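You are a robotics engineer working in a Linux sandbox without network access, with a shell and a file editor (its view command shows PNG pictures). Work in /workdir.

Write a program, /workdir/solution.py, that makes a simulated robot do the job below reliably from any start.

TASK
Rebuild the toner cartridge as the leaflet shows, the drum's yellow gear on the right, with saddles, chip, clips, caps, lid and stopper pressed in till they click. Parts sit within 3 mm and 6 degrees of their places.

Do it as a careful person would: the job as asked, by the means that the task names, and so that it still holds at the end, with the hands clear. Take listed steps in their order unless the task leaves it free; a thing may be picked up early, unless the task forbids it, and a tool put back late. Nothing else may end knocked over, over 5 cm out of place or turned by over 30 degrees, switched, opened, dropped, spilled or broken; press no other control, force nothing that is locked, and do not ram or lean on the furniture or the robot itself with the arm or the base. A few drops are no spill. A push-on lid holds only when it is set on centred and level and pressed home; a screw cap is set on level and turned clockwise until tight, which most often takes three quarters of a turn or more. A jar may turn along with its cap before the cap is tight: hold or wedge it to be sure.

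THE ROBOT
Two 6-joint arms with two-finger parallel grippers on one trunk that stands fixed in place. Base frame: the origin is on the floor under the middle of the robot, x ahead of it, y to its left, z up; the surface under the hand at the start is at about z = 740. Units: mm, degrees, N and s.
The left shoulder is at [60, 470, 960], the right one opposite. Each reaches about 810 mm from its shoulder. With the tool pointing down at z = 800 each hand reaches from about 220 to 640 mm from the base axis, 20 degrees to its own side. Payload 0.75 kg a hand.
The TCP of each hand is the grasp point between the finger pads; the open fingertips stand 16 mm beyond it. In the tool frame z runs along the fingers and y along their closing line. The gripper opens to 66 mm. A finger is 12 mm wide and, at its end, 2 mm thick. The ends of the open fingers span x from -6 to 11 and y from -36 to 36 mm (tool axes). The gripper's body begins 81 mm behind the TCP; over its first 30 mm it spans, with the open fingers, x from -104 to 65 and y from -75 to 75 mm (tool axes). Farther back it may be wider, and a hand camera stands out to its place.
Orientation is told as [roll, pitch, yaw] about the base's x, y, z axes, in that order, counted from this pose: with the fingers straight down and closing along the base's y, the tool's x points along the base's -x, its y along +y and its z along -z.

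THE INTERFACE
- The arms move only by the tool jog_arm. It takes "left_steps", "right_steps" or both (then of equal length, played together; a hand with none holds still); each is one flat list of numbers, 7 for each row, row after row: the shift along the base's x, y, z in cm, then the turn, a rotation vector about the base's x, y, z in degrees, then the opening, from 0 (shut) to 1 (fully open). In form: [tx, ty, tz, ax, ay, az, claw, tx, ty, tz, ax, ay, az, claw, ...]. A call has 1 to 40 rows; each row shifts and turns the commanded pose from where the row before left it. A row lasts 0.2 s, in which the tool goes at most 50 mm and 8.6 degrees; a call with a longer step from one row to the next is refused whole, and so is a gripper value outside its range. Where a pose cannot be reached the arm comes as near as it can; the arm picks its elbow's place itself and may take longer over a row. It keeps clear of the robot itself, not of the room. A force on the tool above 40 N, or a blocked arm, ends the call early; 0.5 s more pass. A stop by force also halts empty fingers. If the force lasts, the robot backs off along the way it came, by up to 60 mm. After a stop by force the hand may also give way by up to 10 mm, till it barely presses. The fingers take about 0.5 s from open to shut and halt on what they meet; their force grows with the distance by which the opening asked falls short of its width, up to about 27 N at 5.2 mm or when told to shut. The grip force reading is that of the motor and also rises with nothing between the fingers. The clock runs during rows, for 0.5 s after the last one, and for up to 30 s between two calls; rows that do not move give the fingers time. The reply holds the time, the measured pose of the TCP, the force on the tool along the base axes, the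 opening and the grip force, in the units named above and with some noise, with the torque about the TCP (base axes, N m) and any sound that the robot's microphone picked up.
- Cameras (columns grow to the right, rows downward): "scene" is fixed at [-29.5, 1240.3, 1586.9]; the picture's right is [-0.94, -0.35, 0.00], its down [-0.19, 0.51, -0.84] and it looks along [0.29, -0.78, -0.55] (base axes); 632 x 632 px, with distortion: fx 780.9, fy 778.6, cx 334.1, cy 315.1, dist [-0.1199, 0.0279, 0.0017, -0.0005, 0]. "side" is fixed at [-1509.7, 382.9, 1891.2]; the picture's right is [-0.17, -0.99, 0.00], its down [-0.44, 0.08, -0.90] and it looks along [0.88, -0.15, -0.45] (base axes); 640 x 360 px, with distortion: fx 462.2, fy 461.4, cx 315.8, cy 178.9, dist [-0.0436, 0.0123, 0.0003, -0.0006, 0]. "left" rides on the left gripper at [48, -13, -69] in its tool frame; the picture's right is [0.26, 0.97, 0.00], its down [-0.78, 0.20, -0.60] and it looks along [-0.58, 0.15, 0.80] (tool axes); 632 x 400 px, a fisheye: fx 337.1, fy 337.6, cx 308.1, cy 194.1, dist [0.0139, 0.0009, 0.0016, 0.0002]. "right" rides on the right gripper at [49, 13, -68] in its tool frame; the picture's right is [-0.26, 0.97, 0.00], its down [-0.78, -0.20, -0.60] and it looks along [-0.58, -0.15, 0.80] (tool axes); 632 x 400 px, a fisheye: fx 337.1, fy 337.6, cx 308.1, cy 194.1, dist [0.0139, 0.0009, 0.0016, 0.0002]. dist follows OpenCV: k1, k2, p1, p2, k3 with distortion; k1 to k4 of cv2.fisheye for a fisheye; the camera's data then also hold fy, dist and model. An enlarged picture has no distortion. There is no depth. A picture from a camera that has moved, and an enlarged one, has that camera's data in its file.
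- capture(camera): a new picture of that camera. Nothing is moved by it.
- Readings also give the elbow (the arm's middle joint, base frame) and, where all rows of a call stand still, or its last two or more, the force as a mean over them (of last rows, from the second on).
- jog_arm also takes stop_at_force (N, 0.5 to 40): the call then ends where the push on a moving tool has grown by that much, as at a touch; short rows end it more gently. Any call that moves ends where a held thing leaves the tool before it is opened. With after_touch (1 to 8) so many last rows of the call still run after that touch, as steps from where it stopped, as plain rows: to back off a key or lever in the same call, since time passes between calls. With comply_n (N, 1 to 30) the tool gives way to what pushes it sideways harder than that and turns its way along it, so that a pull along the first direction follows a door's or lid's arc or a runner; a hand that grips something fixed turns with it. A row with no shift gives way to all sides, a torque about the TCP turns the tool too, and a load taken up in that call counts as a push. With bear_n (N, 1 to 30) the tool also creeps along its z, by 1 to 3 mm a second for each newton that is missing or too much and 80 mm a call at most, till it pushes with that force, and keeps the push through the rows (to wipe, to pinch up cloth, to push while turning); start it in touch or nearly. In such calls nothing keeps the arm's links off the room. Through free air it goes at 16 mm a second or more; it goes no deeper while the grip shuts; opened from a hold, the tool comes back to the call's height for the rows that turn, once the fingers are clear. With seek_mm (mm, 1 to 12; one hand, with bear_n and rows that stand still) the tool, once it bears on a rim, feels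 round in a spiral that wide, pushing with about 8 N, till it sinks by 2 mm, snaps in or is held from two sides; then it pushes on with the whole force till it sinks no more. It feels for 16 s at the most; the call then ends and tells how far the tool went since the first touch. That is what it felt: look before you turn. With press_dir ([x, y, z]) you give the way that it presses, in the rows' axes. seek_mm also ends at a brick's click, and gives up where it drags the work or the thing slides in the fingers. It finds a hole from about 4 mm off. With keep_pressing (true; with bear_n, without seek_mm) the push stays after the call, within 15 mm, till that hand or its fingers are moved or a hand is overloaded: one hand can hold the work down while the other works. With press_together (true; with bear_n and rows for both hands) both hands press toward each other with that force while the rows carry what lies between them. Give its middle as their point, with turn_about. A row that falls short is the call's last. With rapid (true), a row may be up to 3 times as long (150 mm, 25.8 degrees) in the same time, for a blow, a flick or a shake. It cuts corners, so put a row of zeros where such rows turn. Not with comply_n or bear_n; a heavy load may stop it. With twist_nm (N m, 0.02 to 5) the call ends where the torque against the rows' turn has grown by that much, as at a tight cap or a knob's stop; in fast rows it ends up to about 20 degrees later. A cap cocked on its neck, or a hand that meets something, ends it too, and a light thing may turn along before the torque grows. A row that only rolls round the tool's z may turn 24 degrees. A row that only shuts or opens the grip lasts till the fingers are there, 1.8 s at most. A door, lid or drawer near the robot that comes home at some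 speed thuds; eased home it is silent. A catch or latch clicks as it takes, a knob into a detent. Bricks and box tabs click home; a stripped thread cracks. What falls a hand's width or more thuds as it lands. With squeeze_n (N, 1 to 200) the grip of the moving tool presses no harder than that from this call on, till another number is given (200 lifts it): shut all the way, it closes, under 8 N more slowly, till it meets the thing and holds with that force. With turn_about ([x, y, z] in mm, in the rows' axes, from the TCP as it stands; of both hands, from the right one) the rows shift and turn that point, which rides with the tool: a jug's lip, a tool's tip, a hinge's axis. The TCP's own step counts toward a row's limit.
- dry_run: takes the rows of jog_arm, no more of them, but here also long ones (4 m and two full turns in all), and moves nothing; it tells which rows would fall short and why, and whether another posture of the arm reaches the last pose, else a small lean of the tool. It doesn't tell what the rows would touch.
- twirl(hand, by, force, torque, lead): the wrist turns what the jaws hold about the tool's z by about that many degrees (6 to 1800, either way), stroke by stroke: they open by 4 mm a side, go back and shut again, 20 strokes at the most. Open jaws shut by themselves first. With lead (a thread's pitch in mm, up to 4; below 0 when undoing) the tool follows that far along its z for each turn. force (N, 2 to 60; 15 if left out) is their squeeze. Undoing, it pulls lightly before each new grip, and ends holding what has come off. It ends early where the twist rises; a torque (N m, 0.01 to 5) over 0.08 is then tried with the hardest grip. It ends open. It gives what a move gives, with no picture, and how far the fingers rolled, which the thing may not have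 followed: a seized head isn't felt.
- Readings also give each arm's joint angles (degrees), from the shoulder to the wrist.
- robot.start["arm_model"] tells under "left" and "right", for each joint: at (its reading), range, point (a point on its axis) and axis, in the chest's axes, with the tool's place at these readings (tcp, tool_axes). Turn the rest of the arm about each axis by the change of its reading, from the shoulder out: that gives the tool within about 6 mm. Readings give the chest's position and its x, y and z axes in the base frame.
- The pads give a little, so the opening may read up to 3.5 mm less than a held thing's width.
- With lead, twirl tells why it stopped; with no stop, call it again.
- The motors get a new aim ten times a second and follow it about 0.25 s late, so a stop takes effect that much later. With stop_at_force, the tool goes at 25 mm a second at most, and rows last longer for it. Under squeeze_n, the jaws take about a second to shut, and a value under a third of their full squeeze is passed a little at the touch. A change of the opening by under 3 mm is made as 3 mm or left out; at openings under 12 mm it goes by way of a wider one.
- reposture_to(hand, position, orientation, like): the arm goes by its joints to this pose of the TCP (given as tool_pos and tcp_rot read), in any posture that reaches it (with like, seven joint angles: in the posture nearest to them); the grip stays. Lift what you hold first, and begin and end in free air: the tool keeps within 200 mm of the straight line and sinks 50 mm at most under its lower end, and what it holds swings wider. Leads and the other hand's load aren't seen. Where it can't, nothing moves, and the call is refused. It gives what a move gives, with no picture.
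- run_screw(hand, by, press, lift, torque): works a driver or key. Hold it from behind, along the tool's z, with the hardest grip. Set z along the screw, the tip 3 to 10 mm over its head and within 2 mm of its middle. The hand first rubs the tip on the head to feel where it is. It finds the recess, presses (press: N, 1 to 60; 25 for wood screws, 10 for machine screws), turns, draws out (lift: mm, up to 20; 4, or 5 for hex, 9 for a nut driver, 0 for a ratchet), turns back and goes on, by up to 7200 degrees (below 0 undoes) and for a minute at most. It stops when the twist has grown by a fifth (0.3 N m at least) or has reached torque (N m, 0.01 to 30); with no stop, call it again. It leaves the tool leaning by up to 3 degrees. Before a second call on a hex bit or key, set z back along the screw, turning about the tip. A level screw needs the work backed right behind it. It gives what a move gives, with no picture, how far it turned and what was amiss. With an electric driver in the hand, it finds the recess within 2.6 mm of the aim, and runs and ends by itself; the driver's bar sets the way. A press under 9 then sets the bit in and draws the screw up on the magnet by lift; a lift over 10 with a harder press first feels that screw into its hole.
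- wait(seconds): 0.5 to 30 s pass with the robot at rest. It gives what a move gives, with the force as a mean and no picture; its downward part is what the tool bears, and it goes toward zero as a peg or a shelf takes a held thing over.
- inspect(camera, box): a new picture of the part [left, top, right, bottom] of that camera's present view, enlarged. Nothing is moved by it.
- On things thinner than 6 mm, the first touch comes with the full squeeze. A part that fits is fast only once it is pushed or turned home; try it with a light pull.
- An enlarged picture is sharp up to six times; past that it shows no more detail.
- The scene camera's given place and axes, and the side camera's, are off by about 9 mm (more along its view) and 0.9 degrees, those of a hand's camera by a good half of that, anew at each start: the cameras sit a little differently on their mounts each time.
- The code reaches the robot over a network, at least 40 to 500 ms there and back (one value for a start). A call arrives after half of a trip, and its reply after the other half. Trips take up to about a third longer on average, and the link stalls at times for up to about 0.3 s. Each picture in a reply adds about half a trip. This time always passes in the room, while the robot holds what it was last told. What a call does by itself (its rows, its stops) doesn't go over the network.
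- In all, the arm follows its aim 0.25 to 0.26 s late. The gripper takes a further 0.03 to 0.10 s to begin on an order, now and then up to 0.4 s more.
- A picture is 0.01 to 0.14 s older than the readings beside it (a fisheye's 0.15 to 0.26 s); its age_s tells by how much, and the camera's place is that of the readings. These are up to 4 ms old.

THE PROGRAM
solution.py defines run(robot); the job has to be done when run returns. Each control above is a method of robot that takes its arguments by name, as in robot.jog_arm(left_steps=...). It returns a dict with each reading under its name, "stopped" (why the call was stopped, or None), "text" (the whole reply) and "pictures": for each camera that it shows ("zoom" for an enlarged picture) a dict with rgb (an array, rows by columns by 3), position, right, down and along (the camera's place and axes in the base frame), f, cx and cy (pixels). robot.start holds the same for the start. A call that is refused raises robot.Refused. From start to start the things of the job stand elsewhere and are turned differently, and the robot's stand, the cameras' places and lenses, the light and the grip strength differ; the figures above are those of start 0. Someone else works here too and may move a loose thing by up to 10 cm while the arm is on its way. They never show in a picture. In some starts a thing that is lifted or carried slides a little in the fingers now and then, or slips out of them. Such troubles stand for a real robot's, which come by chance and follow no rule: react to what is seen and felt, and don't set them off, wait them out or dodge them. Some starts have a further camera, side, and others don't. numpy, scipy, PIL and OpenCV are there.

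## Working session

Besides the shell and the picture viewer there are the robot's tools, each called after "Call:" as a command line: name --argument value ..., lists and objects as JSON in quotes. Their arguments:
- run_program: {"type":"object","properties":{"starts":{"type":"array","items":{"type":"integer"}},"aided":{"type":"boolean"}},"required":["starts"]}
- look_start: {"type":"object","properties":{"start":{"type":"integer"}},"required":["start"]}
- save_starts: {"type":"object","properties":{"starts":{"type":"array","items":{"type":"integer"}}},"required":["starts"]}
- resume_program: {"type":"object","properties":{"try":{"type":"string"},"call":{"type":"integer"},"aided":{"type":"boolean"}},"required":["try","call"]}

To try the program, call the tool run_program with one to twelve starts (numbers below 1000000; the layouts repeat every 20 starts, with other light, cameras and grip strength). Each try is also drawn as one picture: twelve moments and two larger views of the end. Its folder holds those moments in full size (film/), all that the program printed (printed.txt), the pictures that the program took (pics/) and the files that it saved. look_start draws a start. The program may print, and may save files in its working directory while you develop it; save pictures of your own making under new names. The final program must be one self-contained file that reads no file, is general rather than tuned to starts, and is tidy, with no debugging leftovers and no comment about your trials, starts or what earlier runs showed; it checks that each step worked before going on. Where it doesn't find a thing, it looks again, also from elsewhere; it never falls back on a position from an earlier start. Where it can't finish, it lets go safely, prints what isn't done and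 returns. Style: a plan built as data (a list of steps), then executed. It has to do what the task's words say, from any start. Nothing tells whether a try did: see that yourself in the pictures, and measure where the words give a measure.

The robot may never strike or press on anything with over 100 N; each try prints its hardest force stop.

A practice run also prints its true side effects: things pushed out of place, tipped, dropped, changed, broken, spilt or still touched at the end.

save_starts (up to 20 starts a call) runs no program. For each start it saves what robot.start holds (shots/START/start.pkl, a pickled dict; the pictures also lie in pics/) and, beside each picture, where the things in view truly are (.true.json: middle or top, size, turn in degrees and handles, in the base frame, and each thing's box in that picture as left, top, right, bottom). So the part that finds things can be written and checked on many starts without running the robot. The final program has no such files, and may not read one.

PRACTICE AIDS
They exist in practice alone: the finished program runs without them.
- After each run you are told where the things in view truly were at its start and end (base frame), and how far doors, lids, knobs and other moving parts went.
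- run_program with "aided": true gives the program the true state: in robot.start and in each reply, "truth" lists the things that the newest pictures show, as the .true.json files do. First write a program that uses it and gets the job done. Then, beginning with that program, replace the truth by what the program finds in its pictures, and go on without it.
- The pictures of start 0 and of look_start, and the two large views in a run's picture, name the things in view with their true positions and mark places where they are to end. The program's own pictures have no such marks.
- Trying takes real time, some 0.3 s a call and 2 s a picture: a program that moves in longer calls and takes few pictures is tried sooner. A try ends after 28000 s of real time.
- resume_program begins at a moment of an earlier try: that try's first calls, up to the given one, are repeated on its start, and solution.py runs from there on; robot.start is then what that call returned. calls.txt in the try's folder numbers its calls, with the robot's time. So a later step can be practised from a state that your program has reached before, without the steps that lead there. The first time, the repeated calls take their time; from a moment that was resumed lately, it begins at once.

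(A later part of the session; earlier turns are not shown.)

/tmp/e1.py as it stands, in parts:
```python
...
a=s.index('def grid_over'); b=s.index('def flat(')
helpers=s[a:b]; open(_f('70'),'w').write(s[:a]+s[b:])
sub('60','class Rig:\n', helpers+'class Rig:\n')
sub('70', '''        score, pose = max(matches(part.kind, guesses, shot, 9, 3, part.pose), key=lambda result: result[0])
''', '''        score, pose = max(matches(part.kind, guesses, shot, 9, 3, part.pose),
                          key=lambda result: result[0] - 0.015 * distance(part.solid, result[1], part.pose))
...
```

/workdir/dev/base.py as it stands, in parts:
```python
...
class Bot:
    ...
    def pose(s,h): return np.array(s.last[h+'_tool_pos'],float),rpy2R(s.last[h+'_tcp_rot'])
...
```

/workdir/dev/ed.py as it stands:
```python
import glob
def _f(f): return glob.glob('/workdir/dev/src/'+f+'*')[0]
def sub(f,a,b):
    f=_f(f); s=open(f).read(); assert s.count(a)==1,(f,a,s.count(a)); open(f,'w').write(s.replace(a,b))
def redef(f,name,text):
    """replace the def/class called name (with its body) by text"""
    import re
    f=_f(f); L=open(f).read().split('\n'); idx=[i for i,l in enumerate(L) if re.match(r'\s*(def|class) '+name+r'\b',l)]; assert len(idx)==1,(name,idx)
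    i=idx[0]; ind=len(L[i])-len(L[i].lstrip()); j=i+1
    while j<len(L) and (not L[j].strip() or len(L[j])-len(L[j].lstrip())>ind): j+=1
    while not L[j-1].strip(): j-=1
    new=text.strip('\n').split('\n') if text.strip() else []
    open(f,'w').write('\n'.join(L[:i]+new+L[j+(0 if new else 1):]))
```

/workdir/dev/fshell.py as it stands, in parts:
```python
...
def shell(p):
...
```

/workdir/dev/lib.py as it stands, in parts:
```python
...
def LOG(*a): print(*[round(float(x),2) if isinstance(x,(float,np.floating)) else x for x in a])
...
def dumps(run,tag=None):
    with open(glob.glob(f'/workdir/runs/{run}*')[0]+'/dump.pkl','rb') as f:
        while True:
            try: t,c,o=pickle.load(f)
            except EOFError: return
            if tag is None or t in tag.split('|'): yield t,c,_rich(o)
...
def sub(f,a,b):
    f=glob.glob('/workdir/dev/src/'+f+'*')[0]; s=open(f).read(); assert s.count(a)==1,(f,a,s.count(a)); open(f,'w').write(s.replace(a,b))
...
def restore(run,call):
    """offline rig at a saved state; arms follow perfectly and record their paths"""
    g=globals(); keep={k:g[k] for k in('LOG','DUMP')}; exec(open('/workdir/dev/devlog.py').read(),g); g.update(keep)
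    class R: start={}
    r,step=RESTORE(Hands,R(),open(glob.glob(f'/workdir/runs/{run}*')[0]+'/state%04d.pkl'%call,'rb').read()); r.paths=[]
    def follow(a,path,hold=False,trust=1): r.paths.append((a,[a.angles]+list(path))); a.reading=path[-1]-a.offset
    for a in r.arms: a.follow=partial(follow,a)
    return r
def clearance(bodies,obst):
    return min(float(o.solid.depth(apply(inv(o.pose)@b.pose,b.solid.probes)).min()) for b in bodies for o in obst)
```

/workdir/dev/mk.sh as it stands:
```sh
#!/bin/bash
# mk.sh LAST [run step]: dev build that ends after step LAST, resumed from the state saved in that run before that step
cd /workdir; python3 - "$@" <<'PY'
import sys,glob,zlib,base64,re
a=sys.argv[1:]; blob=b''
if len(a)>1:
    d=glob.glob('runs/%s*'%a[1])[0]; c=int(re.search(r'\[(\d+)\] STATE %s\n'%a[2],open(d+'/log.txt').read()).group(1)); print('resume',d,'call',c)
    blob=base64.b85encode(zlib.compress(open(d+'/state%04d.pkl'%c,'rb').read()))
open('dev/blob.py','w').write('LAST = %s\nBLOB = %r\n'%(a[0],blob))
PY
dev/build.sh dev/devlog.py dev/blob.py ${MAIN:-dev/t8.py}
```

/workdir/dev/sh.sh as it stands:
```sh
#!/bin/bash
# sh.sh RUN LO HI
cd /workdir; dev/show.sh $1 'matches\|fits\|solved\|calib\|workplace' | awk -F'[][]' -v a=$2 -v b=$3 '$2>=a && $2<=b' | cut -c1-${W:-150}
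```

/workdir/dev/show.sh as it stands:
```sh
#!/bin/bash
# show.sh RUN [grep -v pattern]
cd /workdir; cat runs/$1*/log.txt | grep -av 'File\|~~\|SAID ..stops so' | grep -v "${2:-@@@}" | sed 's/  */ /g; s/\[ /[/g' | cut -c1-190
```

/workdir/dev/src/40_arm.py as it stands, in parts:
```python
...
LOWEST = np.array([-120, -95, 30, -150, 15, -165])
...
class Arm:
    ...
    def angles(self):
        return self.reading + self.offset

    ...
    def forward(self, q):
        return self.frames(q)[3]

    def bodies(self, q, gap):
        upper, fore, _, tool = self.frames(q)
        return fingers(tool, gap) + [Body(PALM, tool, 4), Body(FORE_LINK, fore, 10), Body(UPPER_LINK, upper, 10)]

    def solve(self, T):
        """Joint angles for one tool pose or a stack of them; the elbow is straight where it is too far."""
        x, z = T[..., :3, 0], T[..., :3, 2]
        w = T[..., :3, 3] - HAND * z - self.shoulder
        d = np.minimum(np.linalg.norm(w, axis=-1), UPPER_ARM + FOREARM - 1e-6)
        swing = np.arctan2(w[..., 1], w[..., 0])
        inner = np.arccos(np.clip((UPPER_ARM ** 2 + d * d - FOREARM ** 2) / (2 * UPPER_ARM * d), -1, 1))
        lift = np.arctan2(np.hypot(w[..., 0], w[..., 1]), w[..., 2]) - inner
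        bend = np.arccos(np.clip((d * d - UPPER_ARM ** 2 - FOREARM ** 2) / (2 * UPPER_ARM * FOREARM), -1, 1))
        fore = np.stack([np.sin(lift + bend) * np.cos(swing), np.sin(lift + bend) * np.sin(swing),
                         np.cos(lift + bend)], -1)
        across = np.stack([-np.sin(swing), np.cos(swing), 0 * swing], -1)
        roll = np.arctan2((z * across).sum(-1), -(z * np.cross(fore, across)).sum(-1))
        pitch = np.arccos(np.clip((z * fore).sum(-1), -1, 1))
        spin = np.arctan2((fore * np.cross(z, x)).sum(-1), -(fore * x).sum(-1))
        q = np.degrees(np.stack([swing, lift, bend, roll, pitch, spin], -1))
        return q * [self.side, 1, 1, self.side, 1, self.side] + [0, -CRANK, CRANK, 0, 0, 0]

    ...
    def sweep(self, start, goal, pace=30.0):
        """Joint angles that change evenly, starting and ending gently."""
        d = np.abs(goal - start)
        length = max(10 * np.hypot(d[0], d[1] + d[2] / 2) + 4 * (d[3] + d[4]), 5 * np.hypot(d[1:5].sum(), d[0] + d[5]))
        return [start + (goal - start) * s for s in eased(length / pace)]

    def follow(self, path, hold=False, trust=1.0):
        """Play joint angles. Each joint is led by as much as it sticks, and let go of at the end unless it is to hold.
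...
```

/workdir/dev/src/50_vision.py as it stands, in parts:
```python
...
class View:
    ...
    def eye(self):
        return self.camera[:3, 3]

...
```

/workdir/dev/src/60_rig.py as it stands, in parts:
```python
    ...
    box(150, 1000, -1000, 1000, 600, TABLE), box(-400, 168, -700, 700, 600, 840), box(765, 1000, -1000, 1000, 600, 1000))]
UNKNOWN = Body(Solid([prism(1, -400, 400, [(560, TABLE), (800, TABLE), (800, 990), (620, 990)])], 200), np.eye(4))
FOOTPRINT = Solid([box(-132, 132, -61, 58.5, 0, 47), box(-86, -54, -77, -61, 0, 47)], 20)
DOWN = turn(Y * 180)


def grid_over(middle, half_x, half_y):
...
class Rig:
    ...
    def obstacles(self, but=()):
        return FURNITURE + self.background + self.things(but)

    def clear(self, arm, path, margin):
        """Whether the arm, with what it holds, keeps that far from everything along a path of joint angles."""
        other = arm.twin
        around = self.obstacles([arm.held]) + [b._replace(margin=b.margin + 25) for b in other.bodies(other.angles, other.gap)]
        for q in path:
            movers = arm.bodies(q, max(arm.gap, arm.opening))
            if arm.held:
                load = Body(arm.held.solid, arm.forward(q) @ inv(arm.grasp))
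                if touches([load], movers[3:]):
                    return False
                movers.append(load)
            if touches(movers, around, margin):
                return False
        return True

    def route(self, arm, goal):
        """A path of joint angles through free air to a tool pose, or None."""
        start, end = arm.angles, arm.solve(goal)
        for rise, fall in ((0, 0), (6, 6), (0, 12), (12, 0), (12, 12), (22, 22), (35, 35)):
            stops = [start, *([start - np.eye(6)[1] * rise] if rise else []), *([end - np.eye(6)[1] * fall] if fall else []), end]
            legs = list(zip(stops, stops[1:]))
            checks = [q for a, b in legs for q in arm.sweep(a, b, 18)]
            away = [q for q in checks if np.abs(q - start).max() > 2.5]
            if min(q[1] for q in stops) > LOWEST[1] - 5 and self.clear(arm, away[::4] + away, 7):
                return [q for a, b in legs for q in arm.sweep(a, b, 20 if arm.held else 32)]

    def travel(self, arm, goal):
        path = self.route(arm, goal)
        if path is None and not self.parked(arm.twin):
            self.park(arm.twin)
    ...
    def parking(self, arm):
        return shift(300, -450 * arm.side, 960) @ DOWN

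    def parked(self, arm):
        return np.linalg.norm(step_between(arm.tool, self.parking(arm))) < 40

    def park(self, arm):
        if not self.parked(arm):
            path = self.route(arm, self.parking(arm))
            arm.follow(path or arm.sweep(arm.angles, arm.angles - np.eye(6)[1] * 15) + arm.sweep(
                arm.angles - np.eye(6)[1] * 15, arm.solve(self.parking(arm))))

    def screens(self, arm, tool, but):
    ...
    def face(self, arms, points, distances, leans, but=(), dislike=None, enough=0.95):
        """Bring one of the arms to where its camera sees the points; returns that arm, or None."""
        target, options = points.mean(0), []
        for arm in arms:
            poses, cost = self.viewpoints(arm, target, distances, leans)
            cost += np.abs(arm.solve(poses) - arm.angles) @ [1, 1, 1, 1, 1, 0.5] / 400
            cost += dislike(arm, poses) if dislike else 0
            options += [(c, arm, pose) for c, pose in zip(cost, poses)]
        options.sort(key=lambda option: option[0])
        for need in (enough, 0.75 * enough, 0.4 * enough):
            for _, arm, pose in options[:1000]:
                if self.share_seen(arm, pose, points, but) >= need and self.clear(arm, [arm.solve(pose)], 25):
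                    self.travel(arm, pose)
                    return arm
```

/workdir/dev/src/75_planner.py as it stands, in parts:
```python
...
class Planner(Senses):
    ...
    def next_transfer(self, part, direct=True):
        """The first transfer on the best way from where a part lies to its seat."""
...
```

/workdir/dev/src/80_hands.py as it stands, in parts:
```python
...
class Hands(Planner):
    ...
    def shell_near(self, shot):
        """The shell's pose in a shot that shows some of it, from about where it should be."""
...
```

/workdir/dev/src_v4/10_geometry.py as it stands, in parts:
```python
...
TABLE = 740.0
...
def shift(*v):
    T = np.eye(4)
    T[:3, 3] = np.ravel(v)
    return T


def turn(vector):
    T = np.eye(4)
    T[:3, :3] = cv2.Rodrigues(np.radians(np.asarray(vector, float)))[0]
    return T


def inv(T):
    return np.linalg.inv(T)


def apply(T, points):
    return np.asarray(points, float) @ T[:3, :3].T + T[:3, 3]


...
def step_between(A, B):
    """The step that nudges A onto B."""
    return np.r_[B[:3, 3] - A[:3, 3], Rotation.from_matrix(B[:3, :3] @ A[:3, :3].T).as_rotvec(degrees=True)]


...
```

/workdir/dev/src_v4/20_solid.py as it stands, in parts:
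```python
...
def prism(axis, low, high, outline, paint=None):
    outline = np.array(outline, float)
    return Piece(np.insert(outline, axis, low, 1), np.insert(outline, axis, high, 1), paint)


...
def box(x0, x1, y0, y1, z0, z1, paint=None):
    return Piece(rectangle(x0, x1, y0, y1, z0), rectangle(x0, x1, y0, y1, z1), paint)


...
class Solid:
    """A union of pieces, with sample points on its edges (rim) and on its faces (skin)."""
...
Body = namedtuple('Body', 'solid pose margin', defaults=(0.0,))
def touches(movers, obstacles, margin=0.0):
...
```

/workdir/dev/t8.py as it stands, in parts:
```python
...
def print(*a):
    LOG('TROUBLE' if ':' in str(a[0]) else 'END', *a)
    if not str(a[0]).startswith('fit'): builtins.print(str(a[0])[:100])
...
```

```bash
cd /workdir; export OMP_NUM_THREADS=1 OPENBLAS_NUM_THREADS=1; python3 - <<'EOF'
exec(open('/workdir/dev/ed.py').read())
sub('60','''UNKNOWN = Body(Solid([prism(1, -400, 400, [(560, TABLE), (800, TABLE), (800, 990), (620, 990)])], 200), np.eye(4))''',
'''UNKNOWN = Body(Solid([prism(1, -400, 400, [(560, TABLE), (800, TABLE), (800, 990), (620, 990)]),
                      box(100, 800, -700, 700, TABLE, TABLE + 42)], 200), np.eye(4))''')
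sub('40','''    def solve(self, T):''','''    def load(self, q):
        """The body of what the hand holds, in a list."""
        return [Body(self.held.solid, self.forward(q) @ inv(self.grasp))] if self.held else []

    def lowest(self, q):
        return min(apply(pose, solid.corners)[:, 2].min() for solid, pose, _ in self.bodies(q, self.gap) + self.load(q))

    def solve(self, T):''')
sub('60','''            movers = arm.bodies(q, max(arm.gap, arm.opening))
            if arm.held:
                load = Body(arm.held.solid, arm.forward(q) @ inv(arm.grasp))
                if touches([load], movers[3:]):
                    return False
                movers.append(load)
            if touches(movers, around, margin):
                return False
''','''            links, load = arm.bodies(q, max(arm.gap, arm.opening)), arm.load(q)
            if touches(load, links[3:]) or touches(links + load, around, margin):
                return False
''')
redef('60','route','''
    def route(self, arm, goal):
        """A path of joint angles through free air to a tool pose, or None. If it can, it stays high above the table."""
        start, end = arm.angles, arm.solve(goal)
        floors = min(arm.lowest(start) - 5, arm.lowest(end) - 5, TABLE + 80), TABLE
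        for floor, (rise, fall) in product(floors, ((0, 0), (6, 6), (0, 12), (12, 0), (12, 12), (22, 22), (35, 35))):
            stops = [start, *([start - np.eye(6)[1] * rise] if rise else []), *([end - np.eye(6)[1] * fall] if fall else []), end]
            legs = list(zip(stops, stops[1:]))
            away = [q for a, b in legs for q in arm.sweep(a, b, 18) if np.abs(q - start).max() > 2.5]
            if (min(q[1] for q in stops) > LOWEST[1] - 5 and all(arm.lowest(q) > floor for q in away)
                    and self.clear(arm, away[::4] + away, 7)):
                LOG('      fits route', floor, rise, fall)
                return [q for a, b in legs for q in arm.sweep(a, b, 20 if arm.held else 32)]
''')
EOF
dev/mk.sh 17 && python3 dev/smoke.py x; cat > /tmp/d.py <<'EOF'
exec(open('/workdir/dev/lib.py').read())
r=restore('040_start49',371)
t,c,o=next(x for x in dumps('040_start49','shell') if x[1]==385)
r.shell.pose=o[0][2]@shift(8,8,0); print(step_between(o[0][3],r.shell_near(o[0][1])))
EOF
python3 /tmp/d.py; timeout 500 python3 dev/plansim.py 6 | tail -5 | cut -c1-200
```

```text
1995 solution.py
      fits [0.3  0.18 0.37]
      fits [0.3  0.29 0.18 0.23 0.29 0.33 0.25]
[  8.3  -11.65  -0.43  -0.01   0.04  -0.82]
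plan cap 0.5 R(422,-330,up2)0°w52=0.2 R(391,-197,up2)0°w52=0.2
plan clip 0.5 L(287,0,up2)0°w13=0.2 L(351,42,up2)0°w13=0.2
plan clip 0.5 R(391,-263,up2)0°w13=0.2 R(351,-182,up2)0°w13=0.2
plan cover 0.1 R(589,-422,up2)0°w48=0.1 R(391,-70,up2)0°w48=0.1
time 49.96148610115051
```

Call:
run_program --starts '[46,47,48,50,52,53,54,55]'

```text
start 46: the program ran to its end; ended at 3197 s after 1026 calls; force stops 0; side effects: none; picture: runs/042_start46/film.png
truly, at the start (base frame, mm): cartridge shell middle [520.0, -105.0, 763.0], turned -86.0 degrees; charge roller middle [358.0, 265.0, 762.0], turned -119.0 degrees; toner auger middle [403.0, 240.0, 763.0], turned -119.0 degrees; developer roller middle [448.0, 214.0, 763.0], turned -119.0 degrees; imaging drum middle [494.0, 189.0, 768.0], turned -119.0 degrees; drum wiper middle [340.0, -514.0, 746.0], turned -58.0 degrees; drum cover middle [589.0, -422.0, 745.0], turned 85.0 degrees; white roller saddle middle [389.0, 16.0, 746.0], turned 137.0 degrees; wiper clip middle [408.0, -189.0, 746.0], turned 62.0 degrees; bearing cap middle [304.0, -5.0, 746.0], turned -75.0 degrees; blue roller saddle middle [405.0, -100.0, 747.0], turned -66.0 degrees; wiper clip middle [391.0, -263.0, 746.0], turned 98.0 degrees; bearing cap middle [328.0, -138.0, 746.0], turned -164.0 degrees; counter chip middle [410.0, -151.0, 751.0], turned -65.0 degrees; hopper lid middle [487.0, -394.0, 750.0], turned -89.0 degrees; hopper stopper middle [274.0, -291.0, 750.0], turned 113.0 degrees
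truly, at the end (base frame, mm): cartridge shell middle [401.0, -70.0, 763.0], turned -92.0 degrees; charge roller middle [382.0, -70.0, 756.0], turned 88.0 degrees; toner auger middle [449.0, -71.0, 756.0], turned 88.0 degrees; developer roller middle [415.0, -70.0, 767.0], turned 88.0 degrees; imaging drum middle [394.0, -70.0, 772.0], turned -92.0 degrees; drum wiper middle [367.0, -69.0, 776.0], turned -92.0 degrees; drum cover middle [402.0, -70.0, 790.0], turned 88.0 degrees; white roller saddle middle [385.0, 39.0, 751.0], turned -92.0 degrees; wiper clip middle [365.0, 43.0, 779.0], turned 63.0 degrees; bearing cap middle [405.0, 58.0, 790.0], turned -92.0 degrees; blue roller saddle middle [379.0, -177.0, 751.0], turned -92.0 degrees; wiper clip middle [359.0, -181.0, 779.0], turned 28.0 degrees; bearing cap middle [398.0, -197.0, 790.0], turned -92.0 degrees; counter chip middle [343.0, 2.0, 755.0], turned 89.0 degrees; hopper lid middle [449.0, -71.0, 777.0], turned -92.0 degrees; hopper stopper middle [447.0, -156.0, 781.0], turned 119.0 degrees
The cartridge is rebuilt.

start 47: the program ran to its end; ended at 3118 s after 1014 calls; force stops 0; side effects: none; picture: runs/042_start47/film.png
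truly, at the start (base frame, mm): cartridge shell middle [494.0, 40.0, 763.0], turned -90.0 degrees; charge roller middle [378.0, 335.0, 762.0], turned -76.0 degrees; toner auger middle [429.0, 348.0, 763.0], turned -76.0 degrees; developer roller middle [479.0, 360.0, 763.0], turned -76.0 degrees; imaging drum middle [646.0, 413.0, 752.0], turned -76.0 degrees; drum wiper middle [629.0, -275.0, 746.0], turned -101.0 degrees; drum cover middle [513.0, -287.0, 745.0], turned -95.0 degrees; white roller saddle middle [268.0, 106.0, 746.0], turned 26.0 degrees; wiper clip middle [383.0, -22.0, 746.0], turned 160.0 degrees; bearing cap middle [317.0, 53.0, 746.0], turned 54.0 degrees; blue roller saddle middle [338.0, 144.0, 746.0], turned 51.0 degrees; wiper clip middle [329.0, -34.0, 746.0], turned -36.0 degrees; bearing cap middle [382.0, -77.0, 746.0], turned 106.0 degrees; counter chip middle [386.0, 140.0, 744.0], turned 94.0 degrees; hopper lid middle [417.0, -246.0, 750.0], turned 83.0 degrees; hopper stopper middle [331.0, -164.0, 750.0], turned -88.0 degrees
truly, at the end (base frame, mm): cartridge shell middle [390.0, 34.0, 763.0], turned -89.0 degrees; charge roller middle [372.0, 34.0, 756.0], turned -89.0 degrees; toner auger middle [439.0, 35.0, 756.0], turned 91.0 degrees; developer roller middle [403.0, 34.0, 767.0], turned 91.0 degrees; imaging drum middle [382.0, 34.0, 772.0], turned -89.0 degrees; drum wiper middle [356.0, 34.0, 776.0], turned -90.0 degrees; drum cover middle [390.0, 33.0, 790.0], turned 91.0 degrees; wiper clip middle [351.0, 146.0, 779.0], turned 162.0 degrees; bearing cap middle [390.0, 162.0, 790.0], turned 91.0 degrees; blue roller saddle middle [373.0, -74.0, 751.0], turned 91.0 degrees; wiper clip middle [353.0, -78.0, 779.0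], turned -122.0 degrees; bearing cap middle [392.0, -93.0, 790.0], turned -90.0 degrees; counter chip middle [330.0, 104.0, 755.0], turned 91.0 degrees; hopper lid middle [439.0, 35.0, 777.0], turned -90.0 degrees; hopper stopper middle [439.0, -50.0, 781.0], turned -179.0 degrees; roller rest middle [453.0, 354.0, 754.0], turned -76.0 degrees
The cartridge is rebuilt.

start 48: the program ran to its end; ended at 3027 s after 903 calls; force stops 0; side effects: tc cover is still touched; picture: runs/042_start48/film.png
truly, at the start (base frame, mm): cartridge shell middle [553.0, -36.0, 763.0], turned -101.0 degrees; charge roller middle [444.0, 242.0, 762.0], turned -76.0 degrees; toner auger middle [494.0, 255.0, 763.0], turned -76.0 degrees; developer roller middle [545.0, 268.0, 763.0], turned -76.0 degrees; imaging drum middle [595.0, 281.0, 768.0], turned -76.0 degrees; drum wiper middle [357.0, -391.0, 746.0], turned -116.0 degrees; drum cover middle [650.0, -392.0, 745.0], turned -32.0 degrees; white roller saddle middle [302.0, 160.0, 746.0], turned 89.0 degrees; wiper clip middle [423.0, -83.0, 746.0], turned 166.0 degrees; bearing cap middle [303.0, 10.0, 746.0], turned -44.0 degrees; blue roller saddle middle [401.0, -18.0, 746.0], turned 24.0 degrees; wiper clip middle [337.0, -228.0, 746.0], turned 104.0 degrees; bearing cap middle [299.0, -99.0, 746.0], turned -126.0 degrees; counter chip middle [381.0, -86.0, 744.0], turned 132.0 degrees; hopper lid middle [460.0, -360.0, 750.0], turned -90.0 degrees; hopper stopper middle [320.0, -160.0, 750.0], turned 107.0 degrees
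truly, at the end (base frame, mm): cartridge shell middle [389.0, -4.0, 763.0], turned -90.0 degrees; charge roller middle [371.0, -5.0, 756.0], turned 90.0 degrees; toner auger middle [437.0, -4.0, 756.0], turned 90.0 degrees; developer roller middle [402.0, -5.0, 767.0], turned 90.0 degrees; imaging drum middle [382.0, -4.0, 772.0], turned -90.0 degrees; drum wiper middle [355.0, -4.0, 776.0], turned -90.0 degrees; drum cover middle [300.0, -451.0, 954.0], turned -180.0 degrees; white roller saddle middle [371.0, 104.0, 751.0], turned -90.0 degrees; wiper clip middle [350.0, -116.0, 779.0], turned 89.0 degrees; bearing cap middle [390.0, -132.0, 790.0], turned -90.0 degrees; blue roller saddle middle [370.0, -112.0, 751.0], turned 90.0 degrees; wiper clip middle [351.0, 108.0, 779.0], turned -9.0 degrees; bearing cap middle [390.0, 123.0, 791.0], turned -90.0 degrees; counter chip middle [330.0, 66.0, 755.0], turned 90.0 degrees; hopper lid middle [437.0, -4.0, 777.0], turned -90.0 degrees; hopper stopper middle [437.0, -89.0, 781.0], turned -14.0 degrees
let go: there is no free way for the right arm
let go: there is no free way for the right arm
let go: there is no free way for the right arm
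Not done: fit the cover, draw the hands back.

start 50: the program ran to its end; ended at 2840 s after 908 calls; force stops 0; side effects: tc cover is still touched; picture: runs/042_start50/film.png
truly, at the start (base frame, mm): cartridge shell middle [511.0, 46.0, 763.0], turned 73.0 degrees; charge roller middle [441.0, 409.0, 762.0], turned -109.0 degrees; toner auger middle [490.0, 392.0, 763.0], turned -109.0 degrees; developer roller middle [539.0, 375.0, 763.0], turned -109.0 degrees; imaging drum middle [589.0, 359.0, 768.0], turned -109.0 degrees; drum wiper middle [272.0, 136.0, 746.0], turned -88.0 degrees; drum cover middle [663.0, -308.0, 745.0], turned 167.0 degrees; white roller saddle middle [462.0, 222.0, 746.0], turned -90.0 degrees; wiper clip middle [361.0, -17.0, 746.0], turned 92.0 degrees; bearing cap middle [325.0, 97.0, 750.0], turned -3.0 degrees; blue roller saddle middle [497.0, 223.0, 747.0], turned -61.0 degrees; wiper clip middle [299.0, -115.0, 746.0], turned 170.0 degrees; bearing cap middle [335.0, -88.0, 750.0], turned 5.0 degrees; counter chip middle [367.0, 26.0, 744.0], turned -135.0 degrees; hopper lid middle [465.0, -265.0, 750.0], turned -91.0 degrees; hopper stopper middle [389.0, -138.0, 750.0], turned -108.0 degrees
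truly, at the end (base frame, mm): cartridge shell middle [419.0, 3.0, 763.0], turned 89.0 degrees; charge roller middle [437.0, 3.0, 756.0], turned -91.0 degrees; toner auger middle [370.0, 5.0, 756.0], turned 89.0 degrees; developer roller middle [406.0, 4.0, 767.0], turned -91.0 degrees; imaging drum middle [427.0, 3.0, 772.0], turned 89.0 degrees; drum wiper middle [454.0, 3.0, 776.0], turned 89.0 degrees; drum cover middle [269.0, -449.0, 945.0], turned 0.0 degrees; wiper clip middle [459.0, 115.0, 779.0], turned -85.0 degrees; bearing cap middle [416.0, -124.0, 790.0], turned -91.0 degrees; wiper clip middle [456.0, -109.0, 779.0], turned -3.0 degrees; bearing cap middle [420.0, 131.0, 790.0], turned 89.0 degrees; counter chip middle [477.0, -68.0, 755.0], turned -92.0 degrees; hopper lid middle [370.0, 4.0, 777.0], turned 89.0 degrees; hopper stopper middle [372.0, 89.0, 781.0], turned 120.0 degrees; roller rest middle [513.0, 384.0, 754.0], turned -108.0 degrees
let go: there is no free way for the right arm
let go: there is no free way for the right arm
let go: there is no free way for the right arm
Not done: fit the cover, draw the hands back.

start 52: the program ran to its end; ended at 3192 s after 1072 calls; force stops 0; side effects: none; picture: runs/042_start52/film.png
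truly, at the start (base frame, mm): cartridge shell middle [520.0, -69.0, 763.0], turned -80.0 degrees; charge roller middle [329.0, 313.0, 762.0], turned -109.0 degrees; toner auger middle [378.0, 296.0, 763.0], turned -109.0 degrees; developer roller middle [427.0, 279.0, 763.0], turned -109.0 degrees; imaging drum middle [547.0, 282.0, 752.0], turned -99.0 degrees; drum wiper middle [380.0, -414.0, 746.0], turned -79.0 degrees; drum cover middle [581.0, -451.0, 745.0], turned -116.0 degrees; white roller saddle middle [390.0, 126.0, 746.0], turned 118.0 degrees; wiper clip middle [343.0, -17.0, 746.0], turned -164.0 degrees; bearing cap middle [330.0, 36.0, 746.0], turned -71.0 degrees; blue roller saddle middle [431.0, 97.0, 746.0], turned -98.0 degrees; wiper clip middle [391.0, -169.0, 746.0], turned -92.0 degrees; bearing cap middle [403.0, -54.0, 746.0], turned -175.0 degrees; counter chip middle [313.0, -93.0, 744.0], turned 137.0 degrees; hopper lid middle [458.0, -372.0, 750.0], turned -90.0 degrees; hopper stopper middle [310.0, -223.0, 750.0], turned -88.0 degrees
truly, at the end (base frame, mm): cartridge shell middle [399.0, 0.0, 763.0], turned -94.0 degrees; charge roller middle [381.0, 2.0, 756.0], turned 86.0 degrees; toner auger middle [448.0, -2.0, 756.0], turned 86.0 degrees; developer roller middle [413.0, -1.0, 767.0], turned 86.0 degrees; imaging drum middle [392.0, 1.0, 772.0], turned -94.0 degrees; drum wiper middle [365.0, 3.0, 776.0], turned -94.0 degrees; drum cover middle [401.0, 1.0, 790.0], turned 86.0 degrees; white roller saddle middle [388.0, 109.0, 751.0], turned -94.0 degrees; wiper clip middle [353.0, -109.0, 779.0], turned 114.0 degrees; bearing cap middle [409.0, 128.0, 790.0], turned 86.0 degrees; blue roller saddle middle [373.0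, -106.0, 751.0], turned 86.0 degrees; wiper clip middle [369.0, 115.0, 779.0], turned -109.0 degrees; bearing cap middle [391.0, -127.0, 790.0], turned -94.0 degrees; counter chip middle [345.0, 74.0, 755.0], turned 86.0 degrees; hopper lid middle [448.0, -3.0, 777.0], turned -94.0 degrees; hopper stopper middle [442.0, -88.0, 781.0], turned 176.0 degrees
The cartridge is rebuilt.

start 53: the program ran to its end; ended at 3381 s after 927 calls; force stops 0; side effects: none; picture: runs/042_start53/film.png
truly, at the start (base frame, mm): cartridge shell middle [501.0, -24.0, 763.0], turned -91.0 degrees; charge roller middle [453.0, 276.0, 762.0], turned -85.0 degrees; toner auger middle [505.0, 281.0, 763.0], turned -85.0 degrees; developer roller middle [557.0, 285.0, 763.0], turned -85.0 degrees; imaging drum middle [609.0, 290.0, 768.0], turned -85.0 degrees; drum wiper middle [380.0, -372.0, 746.0], turned 78.0 degrees; drum cover middle [618.0, -240.0, 745.0], turned -88.0 degrees; white roller saddle middle [283.0, 87.0, 746.0], turned 4.0 degrees; wiper clip middle [382.0, -100.0, 746.0], turned -101.0 degrees; bearing cap middle [323.0, 128.0, 746.0], turned 93.0 degrees; blue roller saddle middle [427.0, 135.0, 746.0], turned -101.0 degrees; wiper clip middle [390.0, -196.0, 746.0], turned -16.0 degrees; bearing cap middle [306.0, -41.0, 746.0], turned -128.0 degrees; counter chip middle [393.0, 33.0, 744.0], turned 166.0 degrees; hopper lid middle [463.0, -343.0, 750.0], turned -90.0 degrees; hopper stopper middle [353.0, -195.0, 750.0], turned 95.0 degrees
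truly, at the end (base frame, mm): cartridge shell middle [392.0, 3.0, 763.0], turned -89.0 degrees; charge roller middle [373.0, 3.0, 756.0], turned 90.0 degrees; toner auger middle [440.0, 3.0, 756.0], turned 90.0 degrees; developer roller middle [406.0, 2.0, 767.0], turned -89.0 degrees; imaging drum middle [384.0, 2.0, 772.0], turned -89.0 degrees; drum wiper middle [358.0, 2.0, 776.0], turned -89.0 degrees; drum cover middle [393.0, 2.0, 790.0], turned -89.0 degrees; white roller saddle middle [372.0, 111.0, 751.0], turned -89.0 degrees; wiper clip middle [352.0, 114.0, 779.0], turned -97.0 degrees; bearing cap middle [394.0, -125.0, 790.0], turned -90.0 degrees; blue roller saddle middle [374.0, -105.0, 751.0], turned 90.0 degrees; wiper clip middle [354.0, -110.0, 779.0], turned -89.0 degrees; bearing cap middle [392.0, 130.0, 790.0], turned -89.0 degrees; counter chip middle [332.0, 72.0, 755.0], turned 91.0 degrees; hopper lid middle [440.0, 3.0, 777.0], turned -90.0 degrees; hopper stopper middle [441.0, -82.0, 781.0], turned -5.0 degrees
The cartridge is rebuilt.

start 54: the program ran to its end; ended at 2879 s after 852 calls; force stops 0; side effects: none; picture: runs/042_start54/film.png
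truly, at the start (base frame, mm): cartridge shell middle [559.0, 19.0, 763.0], turned -70.0 degrees; charge roller middle [493.0, 311.0, 762.0], turned -74.0 degrees; toner auger middle [543.0, 325.0, 763.0], turned -74.0 degrees; developer roller middle [593.0, 339.0, 763.0], turned -74.0 degrees; imaging drum middle [643.0, 353.0, 768.0], turned -74.0 degrees; drum wiper middle [425.0, -326.0, 746.0], turned -88.0 degrees; drum cover middle [629.0, -349.0, 745.0], turned -97.0 degrees; white roller saddle middle [421.0, 148.0, 747.0], turned -99.0 degrees; wiper clip middle [409.0, 19.0, 746.0], turned -57.0 degrees; bearing cap middle [345.0, 23.0, 746.0], turned 125.0 degrees; blue roller saddle middle [390.0, 105.0, 746.0], turned -43.0 degrees; wiper clip middle [400.0, -145.0, 746.0], turned 7.0 degrees; bearing cap middle [333.0, -159.0, 746.0], turned 111.0 degrees; counter chip middle [402.0, -25.0, 751.0], turned -77.0 degrees; hopper lid middle [508.0, -358.0, 750.0], turned 76.0 degrees; hopper stopper middle [357.0, -290.0, 750.0], turned 24.0 degrees
truly, at the end (base frame, mm): cartridge shell middle [408.0, 3.0, 763.0], turned -88.0 degrees; charge roller middle [390.0, 2.0, 756.0], turned 92.0 degrees; toner auger middle [457.0, 3.0, 756.0], turned 92.0 degrees; developer roller middle [422.0, 3.0, 767.0], turned -88.0 degrees; imaging drum middle [401.0, 3.0, 772.0], turned -88.0 degrees; drum wiper middle [374.0, 2.0, 776.0], turned -88.0 degrees; drum cover middle [409.0, 2.0, 790.0], turned -88.0 degrees; white roller saddle middle [387.0, 110.0, 751.0], turned 92.0 degrees; wiper clip middle [373.0, -111.0, 779.0], turned -122.0 degrees; bearing cap middle [405.0, 130.0, 790.0], turned 92.0 degrees; blue roller saddle middle [393.0, -106.0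, 751.0], turned 92.0 degrees; wiper clip middle [366.0, 113.0, 779.0], turned -59.0 degrees; bearing cap middle [413.0, -125.0, 790.0], turned -89.0 degrees; counter chip middle [347.0, 71.0, 755.0], turned 92.0 degrees; hopper lid middle [457.0, 4.0, 777.0], turned -88.0 degrees; hopper stopper middle [459.0, -81.0, 781.0], turned -164.0 degrees
The cartridge is rebuilt.

start 55: the program ran to its end; ended at 2869 s after 929 calls; force stops 0; side effects: none; picture: runs/042_start55/film.png
truly, at the start (base frame, mm): cartridge shell middle [532.0, 31.0, 763.0], turned -78.0 degrees; charge roller middle [398.0, 347.0, 762.0], turned -88.0 degrees; toner auger middle [450.0, 348.0, 763.0], turned -88.0 degrees; developer roller middle [502.0, 350.0, 763.0], turned -88.0 degrees; imaging drum middle [554.0, 351.0, 768.0], turned -88.0 degrees; drum wiper middle [401.0, -198.0, 746.0], turned 88.0 degrees; drum cover middle [614.0, -370.0, 745.0], turned 91.0 degrees; white roller saddle middle [382.0, 150.0, 746.0], turned -145.0 degrees; wiper clip middle [312.0, -38.0, 746.0], turned -30.0 degrees; bearing cap middle [329.0, 123.0, 746.0], turned 24.0 degrees; blue roller saddle middle [395.0, 102.0, 747.0], turned -71.0 degrees; wiper clip middle [358.0, -211.0, 746.0], turned -165.0 degrees; bearing cap middle [321.0, 40.0, 746.0], turned -20.0 degrees; counter chip middle [393.0, 34.0, 744.0], turned -5.0 degrees; hopper lid middle [460.0, -260.0, 750.0], turned -90.0 degrees; hopper stopper middle [289.0, -103.0, 750.0], turned -9.0 degrees
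truly, at the end (base frame, mm): cartridge shell middle [391.0, 17.0, 763.0], turned -89.0 degrees; charge roller middle [372.0, 16.0, 756.0], turned -89.0 degrees; toner auger middle [439.0, 18.0, 756.0], turned 91.0 degrees; developer roller middle [405.0, 16.0, 767.0], turned -89.0 degrees; imaging drum middle [383.0, 17.0, 772.0], turned -89.0 degrees; drum wiper middle [357.0, 17.0, 776.0], turned -89.0 degrees; drum cover middle [392.0, 17.0, 790.0], turned 91.0 degrees; wiper clip middle [353.0, -96.0, 779.0], turned -127.0 degrees; bearing cap middle [390.0, 144.0, 790.0], turned -90.0 degrees; blue roller saddle middle [373.0, -91.0, 751.0], turned 91.0 degrees; wiper clip middle [351.0, 128.0, 779.0], turned 16.0 degrees; bearing cap middle [393.0, -111.0, 790.0], turned -89.0 degrees; counter chip middle [330.0, 86.0, 755.0], turned 90.0 degrees; hopper lid middle [439.0, 17.0, 777.0], turned -89.0 degrees; hopper stopper middle [440.0, -68.0, 781.0], turned -119.0 degrees; roller rest middle [473.0, 350.0, 754.0], turned -88.0 degrees
The cartridge is rebuilt.
```

```bash
cd /workdir; for d in runs/042*; do echo "${d: -7} $(grep -a 'TROUBLE\|CRASH\|pushed home' $d/log.txt | sed 's/TROUBLE //' | cut -c1-80 | uniq -f1 | tr '\n' '|')"; done; W=170 dev/sh.sh 042_start48 870 903 | head -40; W=170 dev/sh.sh 042_start50 870 908 | tail -32 | head -22
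```

```text
start46 [327] fit the white saddle: the white saddle sits askew in the fingers|[661] fit the wiper: the right arm was stopped: stopped in row 9 (right hand): t|[757] fit the cap: the cap is not where it was|[848]   pushed home cap True [-0.25 -0.74  0.09]|
start47 [188] fit the chip: the cap is not where it was|
start48 [253] fit the chip: the fingers missed the chip|[879] fit the cover: there is no free way for the right arm|[897] let go: there is no free way for the right arm|[903] Not done: fit the cover, draw the hands back.|
start50 [734] fit the cap: the cap sits askew in the fingers|[884] fit the cover: there is no free way for the right arm|[902] let go: there is no free way for the right arm|[908] Not done: fit the cover, draw the hands back.|
start52 [423] fit the chip: the chip does not go into its place|[476] fit the white saddle: the white saddle is not where it was|
start53 
start54 
start55 
[873] last look cover 1.4 [-0.41 0.16 0.08 -0. 0.05 0.05]
[873] take cover right 60 [-0.4 0.15 0.08 -0. 0.05 0.05]
[875] approach 2 0.76
[876] close in -0.95 [-0.72 -0.26 -1.11]
[877] gripped 47.3 48 [0.5 -0.63 -1. -0.08 -0.06 0.1 ]
[879] in hand cover 0.99 [0.21 -0.03 0.07 0.02 -0.07 0.17] 47.3 True
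[879] TROUBLE fit the cover: there is no free way for the right arm
[882] TROUBLE fit the cover: there is no free way for the right arm
[885] TROUBLE fit the cover: there is no free way for the right arm
[887] TROUBLE fit the cover: there is no free way for the right arm
[889] TROUBLE fit the cover: there is no free way for the right arm
[891] TROUBLE fit the cover: there is no free way for the right arm
[893] TROUBLE fit the cover: there is no free way for the right arm
[895] TROUBLE fit the cover: there is no free way for the right arm
[897] TROUBLE let go: there is no free way for the right arm
[899] TROUBLE let go: there is no free way for the right arm
[901] TROUBLE let go: there is no free way for the right arm
[901] STEP 17 draw the hands back
[903] STATE 18
[903] TROUBLE Not done: fit the cover, draw the hands back.
[903] cpu 175.19
[872] find shell 0.61 [-0.23 1.36 -0.52 -0.21 -0.25 0.06]
[872] STATE 16
[872] STEP 16 fit the cover
[872] plan cover 0.72 R(661,-305,up2)15°w48=0.3 R(412,5,up2)15°w48=0.4
[877] last look cover 1.4 [-0.79 0.76 0.9 0.06 0.14 0.01]
[877] take cover right 60 [-0.75 0.73 1. 0.06 0.14 0.01]
[879] approach 2 0.93
[880] close in -0.46 [0.44 1.01 -0.43]
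[881] gripped 47.3 48 [1.21 0.2 -0.58 -0.03 0.21 0.08]
[884] in hand cover 0.92 [0.58 0.02 0.51 0.11 -0.08 0.22] 47.3 True
[884] TROUBLE fit the cover: there is no free way for the right arm
[887] TROUBLE fit the cover: there is no free way for the right arm
[890] TROUBLE fit the cover: there is no free way for the right arm
[892] TROUBLE fit the cover: there is no free way for the right arm
[894] TROUBLE fit the cover: there is no free way for the right arm
[896] TROUBLE fit the cover: there is no free way for the right arm
[898] TROUBLE fit the cover: there is no free way for the right arm
[900] TROUBLE fit the cover: there is no free way for the right arm
[902] TROUBLE let go: there is no free way for the right arm
[904] TROUBLE let go: there is no free way for the right arm
[906] TROUBLE let go: there is no free way for the right arm
[906] STEP 17 draw the hands back
```

```bash
cd /workdir; export OMP_NUM_THREADS=1 OPENBLAS_NUM_THREADS=1; grep -a "background" runs/042_start48/log.txt runs/042_start50/log.txt | cut -c1-260; cat > /tmp/d.py <<'EOF'
exec(open('/workdir/dev/lib.py').read())
for run in('042_start48','042_start50'):
    c=max(int(f[-8:-4]) for f in glob.glob('/workdir/runs/%s/state*'%run) if int(f[-8:-4])<880)
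    r=restore(run,c); p=r.parts[-1]; t=r.next_transfer(p); a=t.arm
    a.held,a.grasp,a.gap,a.opening=p,t.grasp,47,0; q=a.solve(shift(Z*50)@p.pose@t.grasp)
    print([round(clearance(a.load(q),[o]),1) for o in r.obstacles([p])],[round(clearance(a.bodies(q,47),[o]),1) for o in r.obstacles([p])], apply(p.pose,p.ends))
EOF
python3 /tmp/d.py; W=150 dev/sh.sh 042_start46 318 330;  W=150 dev/sh.sh 042_start46 640 668
```

```text
runs/042_start48/log.txt:[126] background {-280: 690, -220: 690, -160: 690, -100: 690, -40: 690, 20: 690, 80: 670}
runs/042_start50/log.txt:[131] background {-280: 750, -220: 650, -160: 650, -100: 650, -40: 650, 20: 670, 80: 670, 140: 670}
plan cover 0.31 R(650,-394,up2)15°w48=0.1 R(393,-2,up2)15°w48=0.2
[49.8, 356.2, -11.5, 68.4, 164.0, 467.4] [52.4, 108.6, 68.6, 39.6, 162.3, 464.1] [[ 317.53  119.65  993.86]
 [ 373.13 -140.31  959.93]]
plan cover 0.72 R(661,-305,up2)15°w48=0.3 R(413,3,up2)15°w48=0.4
[49.7, 357.3, -32.3, 17.7, 122.6, 487.6] [52.4, 110.3, 91.7, 21.2, 115.9, 452.4] [[ 139.73 -449.11  905.07]
 [ 397.28 -447.54  979.16]]
[318] approach 1 0.72
[319] close in 0.28 [-0.45 0.05 0.63]
[320] gripped 12.9 14 [-0.66 0.09 0.71 0.06 0.33 -0.25]
[322] in hand white saddle 0.91 [0.27 -0.09 0.03 0.06 0.16 -0.41] 12.9 True
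[327] shell [-0.03 0.27 1.46 0.21 -0.02 -0.14]
[327] in hand white saddle 0.85 [0.23 0.14 -0.46 -0.77 -0.38 0.36] 12.9 True
[327] joint 0.74 0.74 [-0.14 -0. 1.62 0.22 -0. -0.19]
[327] TROUBLE fit the white saddle: the white saddle sits askew in the fingers
[640] press 8 [-0.23 -0.12 -1.39] [1.6 -0.1 10.7] 12.9
[641] press 12 [0. -0.03 -1.6 ] [3.1 4.1 16. ] 12.9
[642] press 16 [0.01 0.09 -1.7 ] [1.9 1.8 19.6] 12.9
[643] press 20 [-0.1 -0.03 -1.7 ] [-5.7 -5.3 20.6] 12.9
[644] SAID ['heard: snap']
[644] press 24 [0.2 -0.23 -2.4 ] [0.8 1.4 23.5] 12.9
[644] pressed True [1.03 0.21 -1.18 1.02 0.43 0.17]
[650] find shell 0.66 [-1.56 -0.06 1.65 0.25 0.36 -0.23]
[650] STATE 10
[650] STEP 10 fit the wiper
[650] plan wiper 0.16 R(330,-514,up2)8°w1=0.1 R(354,-68,up2)7°w1=0.1
[656] last look wiper 0.89 [0.23 -2.13 -1.89 -0.01 -0. 0.06]
[656] take wiper right 13.6 [0.24 -2.13 -1.89 -0.01 -0. 0.06]
[658] approach 2 0.85
[659] close in 0.43 [2.26 -0.74 0.19]
[660] gripped 1.1 1.6 [1.94 -0.45 -0.1 0.06 0.1 -0.11]
[661] SAID ['stopped in row 9 (right hand): the held thing left the tool; the commanded pose is now the measured one']
[661] TROUBLE fit the wiper: the right arm was stopped: stopped in row 9 (right hand): the held thing left the tool; the commanded pose is now the mea
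[667] STEP 10 fit the wiper
```

```bash
cd /workdir; export OMP_NUM_THREADS=1 OPENBLAS_NUM_THREADS=1; python3 - <<'EOF'
exec(open('/workdir/dev/ed.py').read())
redef('60','clear','''
    def clear(self, arm, path, margin, obstacles):
        """Whether the arm, with what it holds, keeps that far from the obstacles and its twin along a path of joint angles."""
        other = arm.twin
        around = obstacles + [b._replace(margin=b.margin + 25) for b in other.bodies(other.angles, other.gap)]
        for q in path[::4] + path:
            links, load = arm.bodies(q, max(arm.gap, arm.opening)), arm.load(q)
            if touches(load, links[3:]) or touches(links + load, around, margin):
                return False
        return True
''')
redef('60','route','''
    def route(self, arm, goal):
        """A path of joint angles through free air to a tool pose, or None. It may rise from the shoulder at first and fall at
        last, past what is already close at that end. If it can, it stays high above the table."""
        start, end, around = arm.angles, arm.solve(goal), self.obstacles([arm.held])
        first, last = ([body for body in around if not touches(arm.bodies(q, arm.gap) + arm.load(q), [body], 7)] for q in (start, end))
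        floors = min(arm.lowest(start) - 5, arm.lowest(end) - 5, TABLE + 80), TABLE
        for floor, (rise, fall) in product(floors, ((0, 0), (6, 6), (0, 12), (12, 0), (12, 12), (22, 22), (35, 0), (35, 35))):
            up, over = start - SHOULDER * rise, end - SHOULDER * fall
            legs = [(a, b, near) for a, b, near in ((start, up, first), (up, over, around), (over, end, last)) if (a != b).any()]
            if min(up[1], over[1]) > LOWEST[1] - 5 and all(
                    min(map(arm.lowest, path)) > floor and self.clear(arm, path[2:], 7, near)
                    for a, b, near in legs for path in [arm.sweep(a, b, 18)]):
                LOG('      fits route', floor, rise, fall)
                return [q for a, b, _ in legs for q in arm.sweep(a, b, 20 if arm.held else 32)] or [end]
''')
redef('60','park','''
    def park(self, arm):
        if not self.parked(arm):
            up = arm.angles - SHOULDER * 15
            arm.follow(self.route(arm, self.parking(arm)) or arm.sweep(arm.angles, up) + arm.sweep(up, arm.solve(self.parking(arm))))
''')
sub('60',"self.clear(arm, [arm.solve(pose)], 25)","self.clear(arm, [arm.solve(pose)], 25, self.obstacles())")
sub('60',"DOWN = turn(Y * 180)\n","DOWN = turn(Y * 180)\nSHOULDER = np.eye(6)[1]\n")
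sub('60',"and self.clear(arm, path[2:], 7, near)","and self.clear(arm, [q for q in path if np.abs(q - start).max() > 2.5], 7, near)")
EOF
grep -n "\.clear(" dev/src/*.py dev/plansim.py; cat >> /tmp/d.py <<'EOF'
    a.reading=q-a.offset; a.twin.reading=a.twin.solve(r.parking(a.twin))-a.twin.offset
    print(len(r.route(a,shift(Z*50)@t.end@t.grasp)), len(r.route(a,shift(Z*50)@t.start@t.grasp)))
EOF
python3 /tmp/d.py | grep -v '^\[\|^ \['; W=130 dev/sh.sh 042_start52 340 425 | grep -v "press \|shell\|approach" | head -50
```

```text
dev/src/60_rig.py:67:                    min(map(arm.lowest, path)) > floor and self.clear(arm, [q for q in path if np.abs(q - start).max() > 2.5], 7, near)
dev/src/60_rig.py:145:                if self.share_seen(arm, pose, points, but) >= need and self.clear(arm, [arm.solve(pose)], 25, self.obstacles()):
plan cover 0.31 R(650,-394,up2)15°w48=0.1 R(393,-2,up2)15°w48=0.2
      fits route 784.81 22 22
      fits route 784.81 0 0
154 1
plan cover 0.72 R(661,-305,up2)15°w48=0.3 R(413,3,up2)15°w48=0.4
      fits route 784.7 22 22
      fits route 784.7 0 0
152 2
[341] in hand chip 0.91 [-0.63 -0.36 0.69 -0.39 -0.39 1.82] 18.9 True
[341] joint 0.74 0.9 [-0.35 -0.12 -0.64 -0.08 0.06 -0.17]
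[345] down (0, 0) [-0.53 -0.09 7.38 -0.53 -0.09 7.38]
[351] pressed False [-0.83 -0.11 4.82 -0.83 -0.11 4.82]
[355] in hand chip 0.91 [0.26 -0.62 -0.41 0.67 0.09 -0.18] 18.9 True
[355] joint 0.61 0.79 [1.9 2.82 1.11 0.09 0.01 -0.48]
[355] rests [-11.89 5.51 26.19 -11.89 5.51 26.19]
[359] in hand chip 0.88 [-0.9 -0.58 1.19 -0.43 -0.25 1.59] 18.9 True
[359] joint 0.73 0.68 [-0.41 -0.46 -1.16 -0.08 -0.03 -0.28]
[365] down (1, 0) [-0.06 0.3 6.77 -0.06 0.3 6.77]
[371] pressed False [0.51 0.28 4.52 0.51 0.28 4.52]
[375] in hand chip 0.97 [-0. 0.31 -0.08 -0.06 -0.02 -0.1 ] 18.9 True
[375] joint 0.74 0.82 [1.23 -0.18 0.18 -0.11 -0.01 -0.59]
[375] rests [-10.99 6.12 25.02 -10.99 6.12 25.02]
[379] in hand chip 0.98 [-0.18 -0.36 0.06 -0.1 0.07 1.61] 18.9 True
[379] joint 0.73 0.92 [-0.07 0.13 0.34 0.01 -0.01 0.01]
[382] down (-1, 0) [-1.62 0.07 5.9 -1.62 0.07 5.9 ]
[388] pressed False [-1.54 -0.09 2.75 -1.54 -0.09 2.75]
[392] in hand chip 0.91 [-0.03 -0.09 0.09 0.11 -0.16 -0.23] 18.9 True
[392] joint 0.73 0.82 [0.9 2.58 0.21 -0. -0.04 -0.92]
[392] rests [-9.58 3.74 22.76 -9.58 3.74 22.76]
[396] in hand chip 0.85 [-0.44 -0.46 0.7 0.13 -0.03 0.94] 18.9 True
[396] joint 0.74 0.91 [-0.35 0.17 -0.81 -0.03 0.06 0.02]
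[398] down (0, 1) [-2.31 1.62 9.19 -2.31 1.62 9.19]
[404] pressed False [-2.19 1.67 7.95 -2.19 1.67 7.95]
[408] in hand chip 0.87 [-0.23 0.18 0.41 0.1 0.35 0.63] 18.9 True
[408] joint 0.72 0.86 [0.25 0.14 0.07 -0.05 -0.05 -0.03]
[408] rests [-3.44 2.49 8.35 -3.44 2.49 8.35]
[412] in hand chip 0.92 [-0.53 -0.19 1.27 0.2 0.08 -0.3 ] 18.9 True
[412] joint 0.64 0.88 [-0.64 -0.88 -3.19 -0.3 -0.03 0.02]
[415] down (0, -1) [-1.91 -0.39 9.75 -1.91 -0.39 9.75]
[418] pressed False [-1.65 -0.58 9.57 -1.65 -0.58 9.57]
[422] in hand chip 0.88 [-0.77 0.27 0.97 0.2 -1.5 -0.03] 18.9 True
[422] joint 0.61 0.71 [0.74 1.71 1.22 0.1 -0. 0.04]
[422] rests [-1.5 -1.61 10.18 -1.5 -1.61 10.18]
[423] TROUBLE fit the chip: the chip does not go into its place
```

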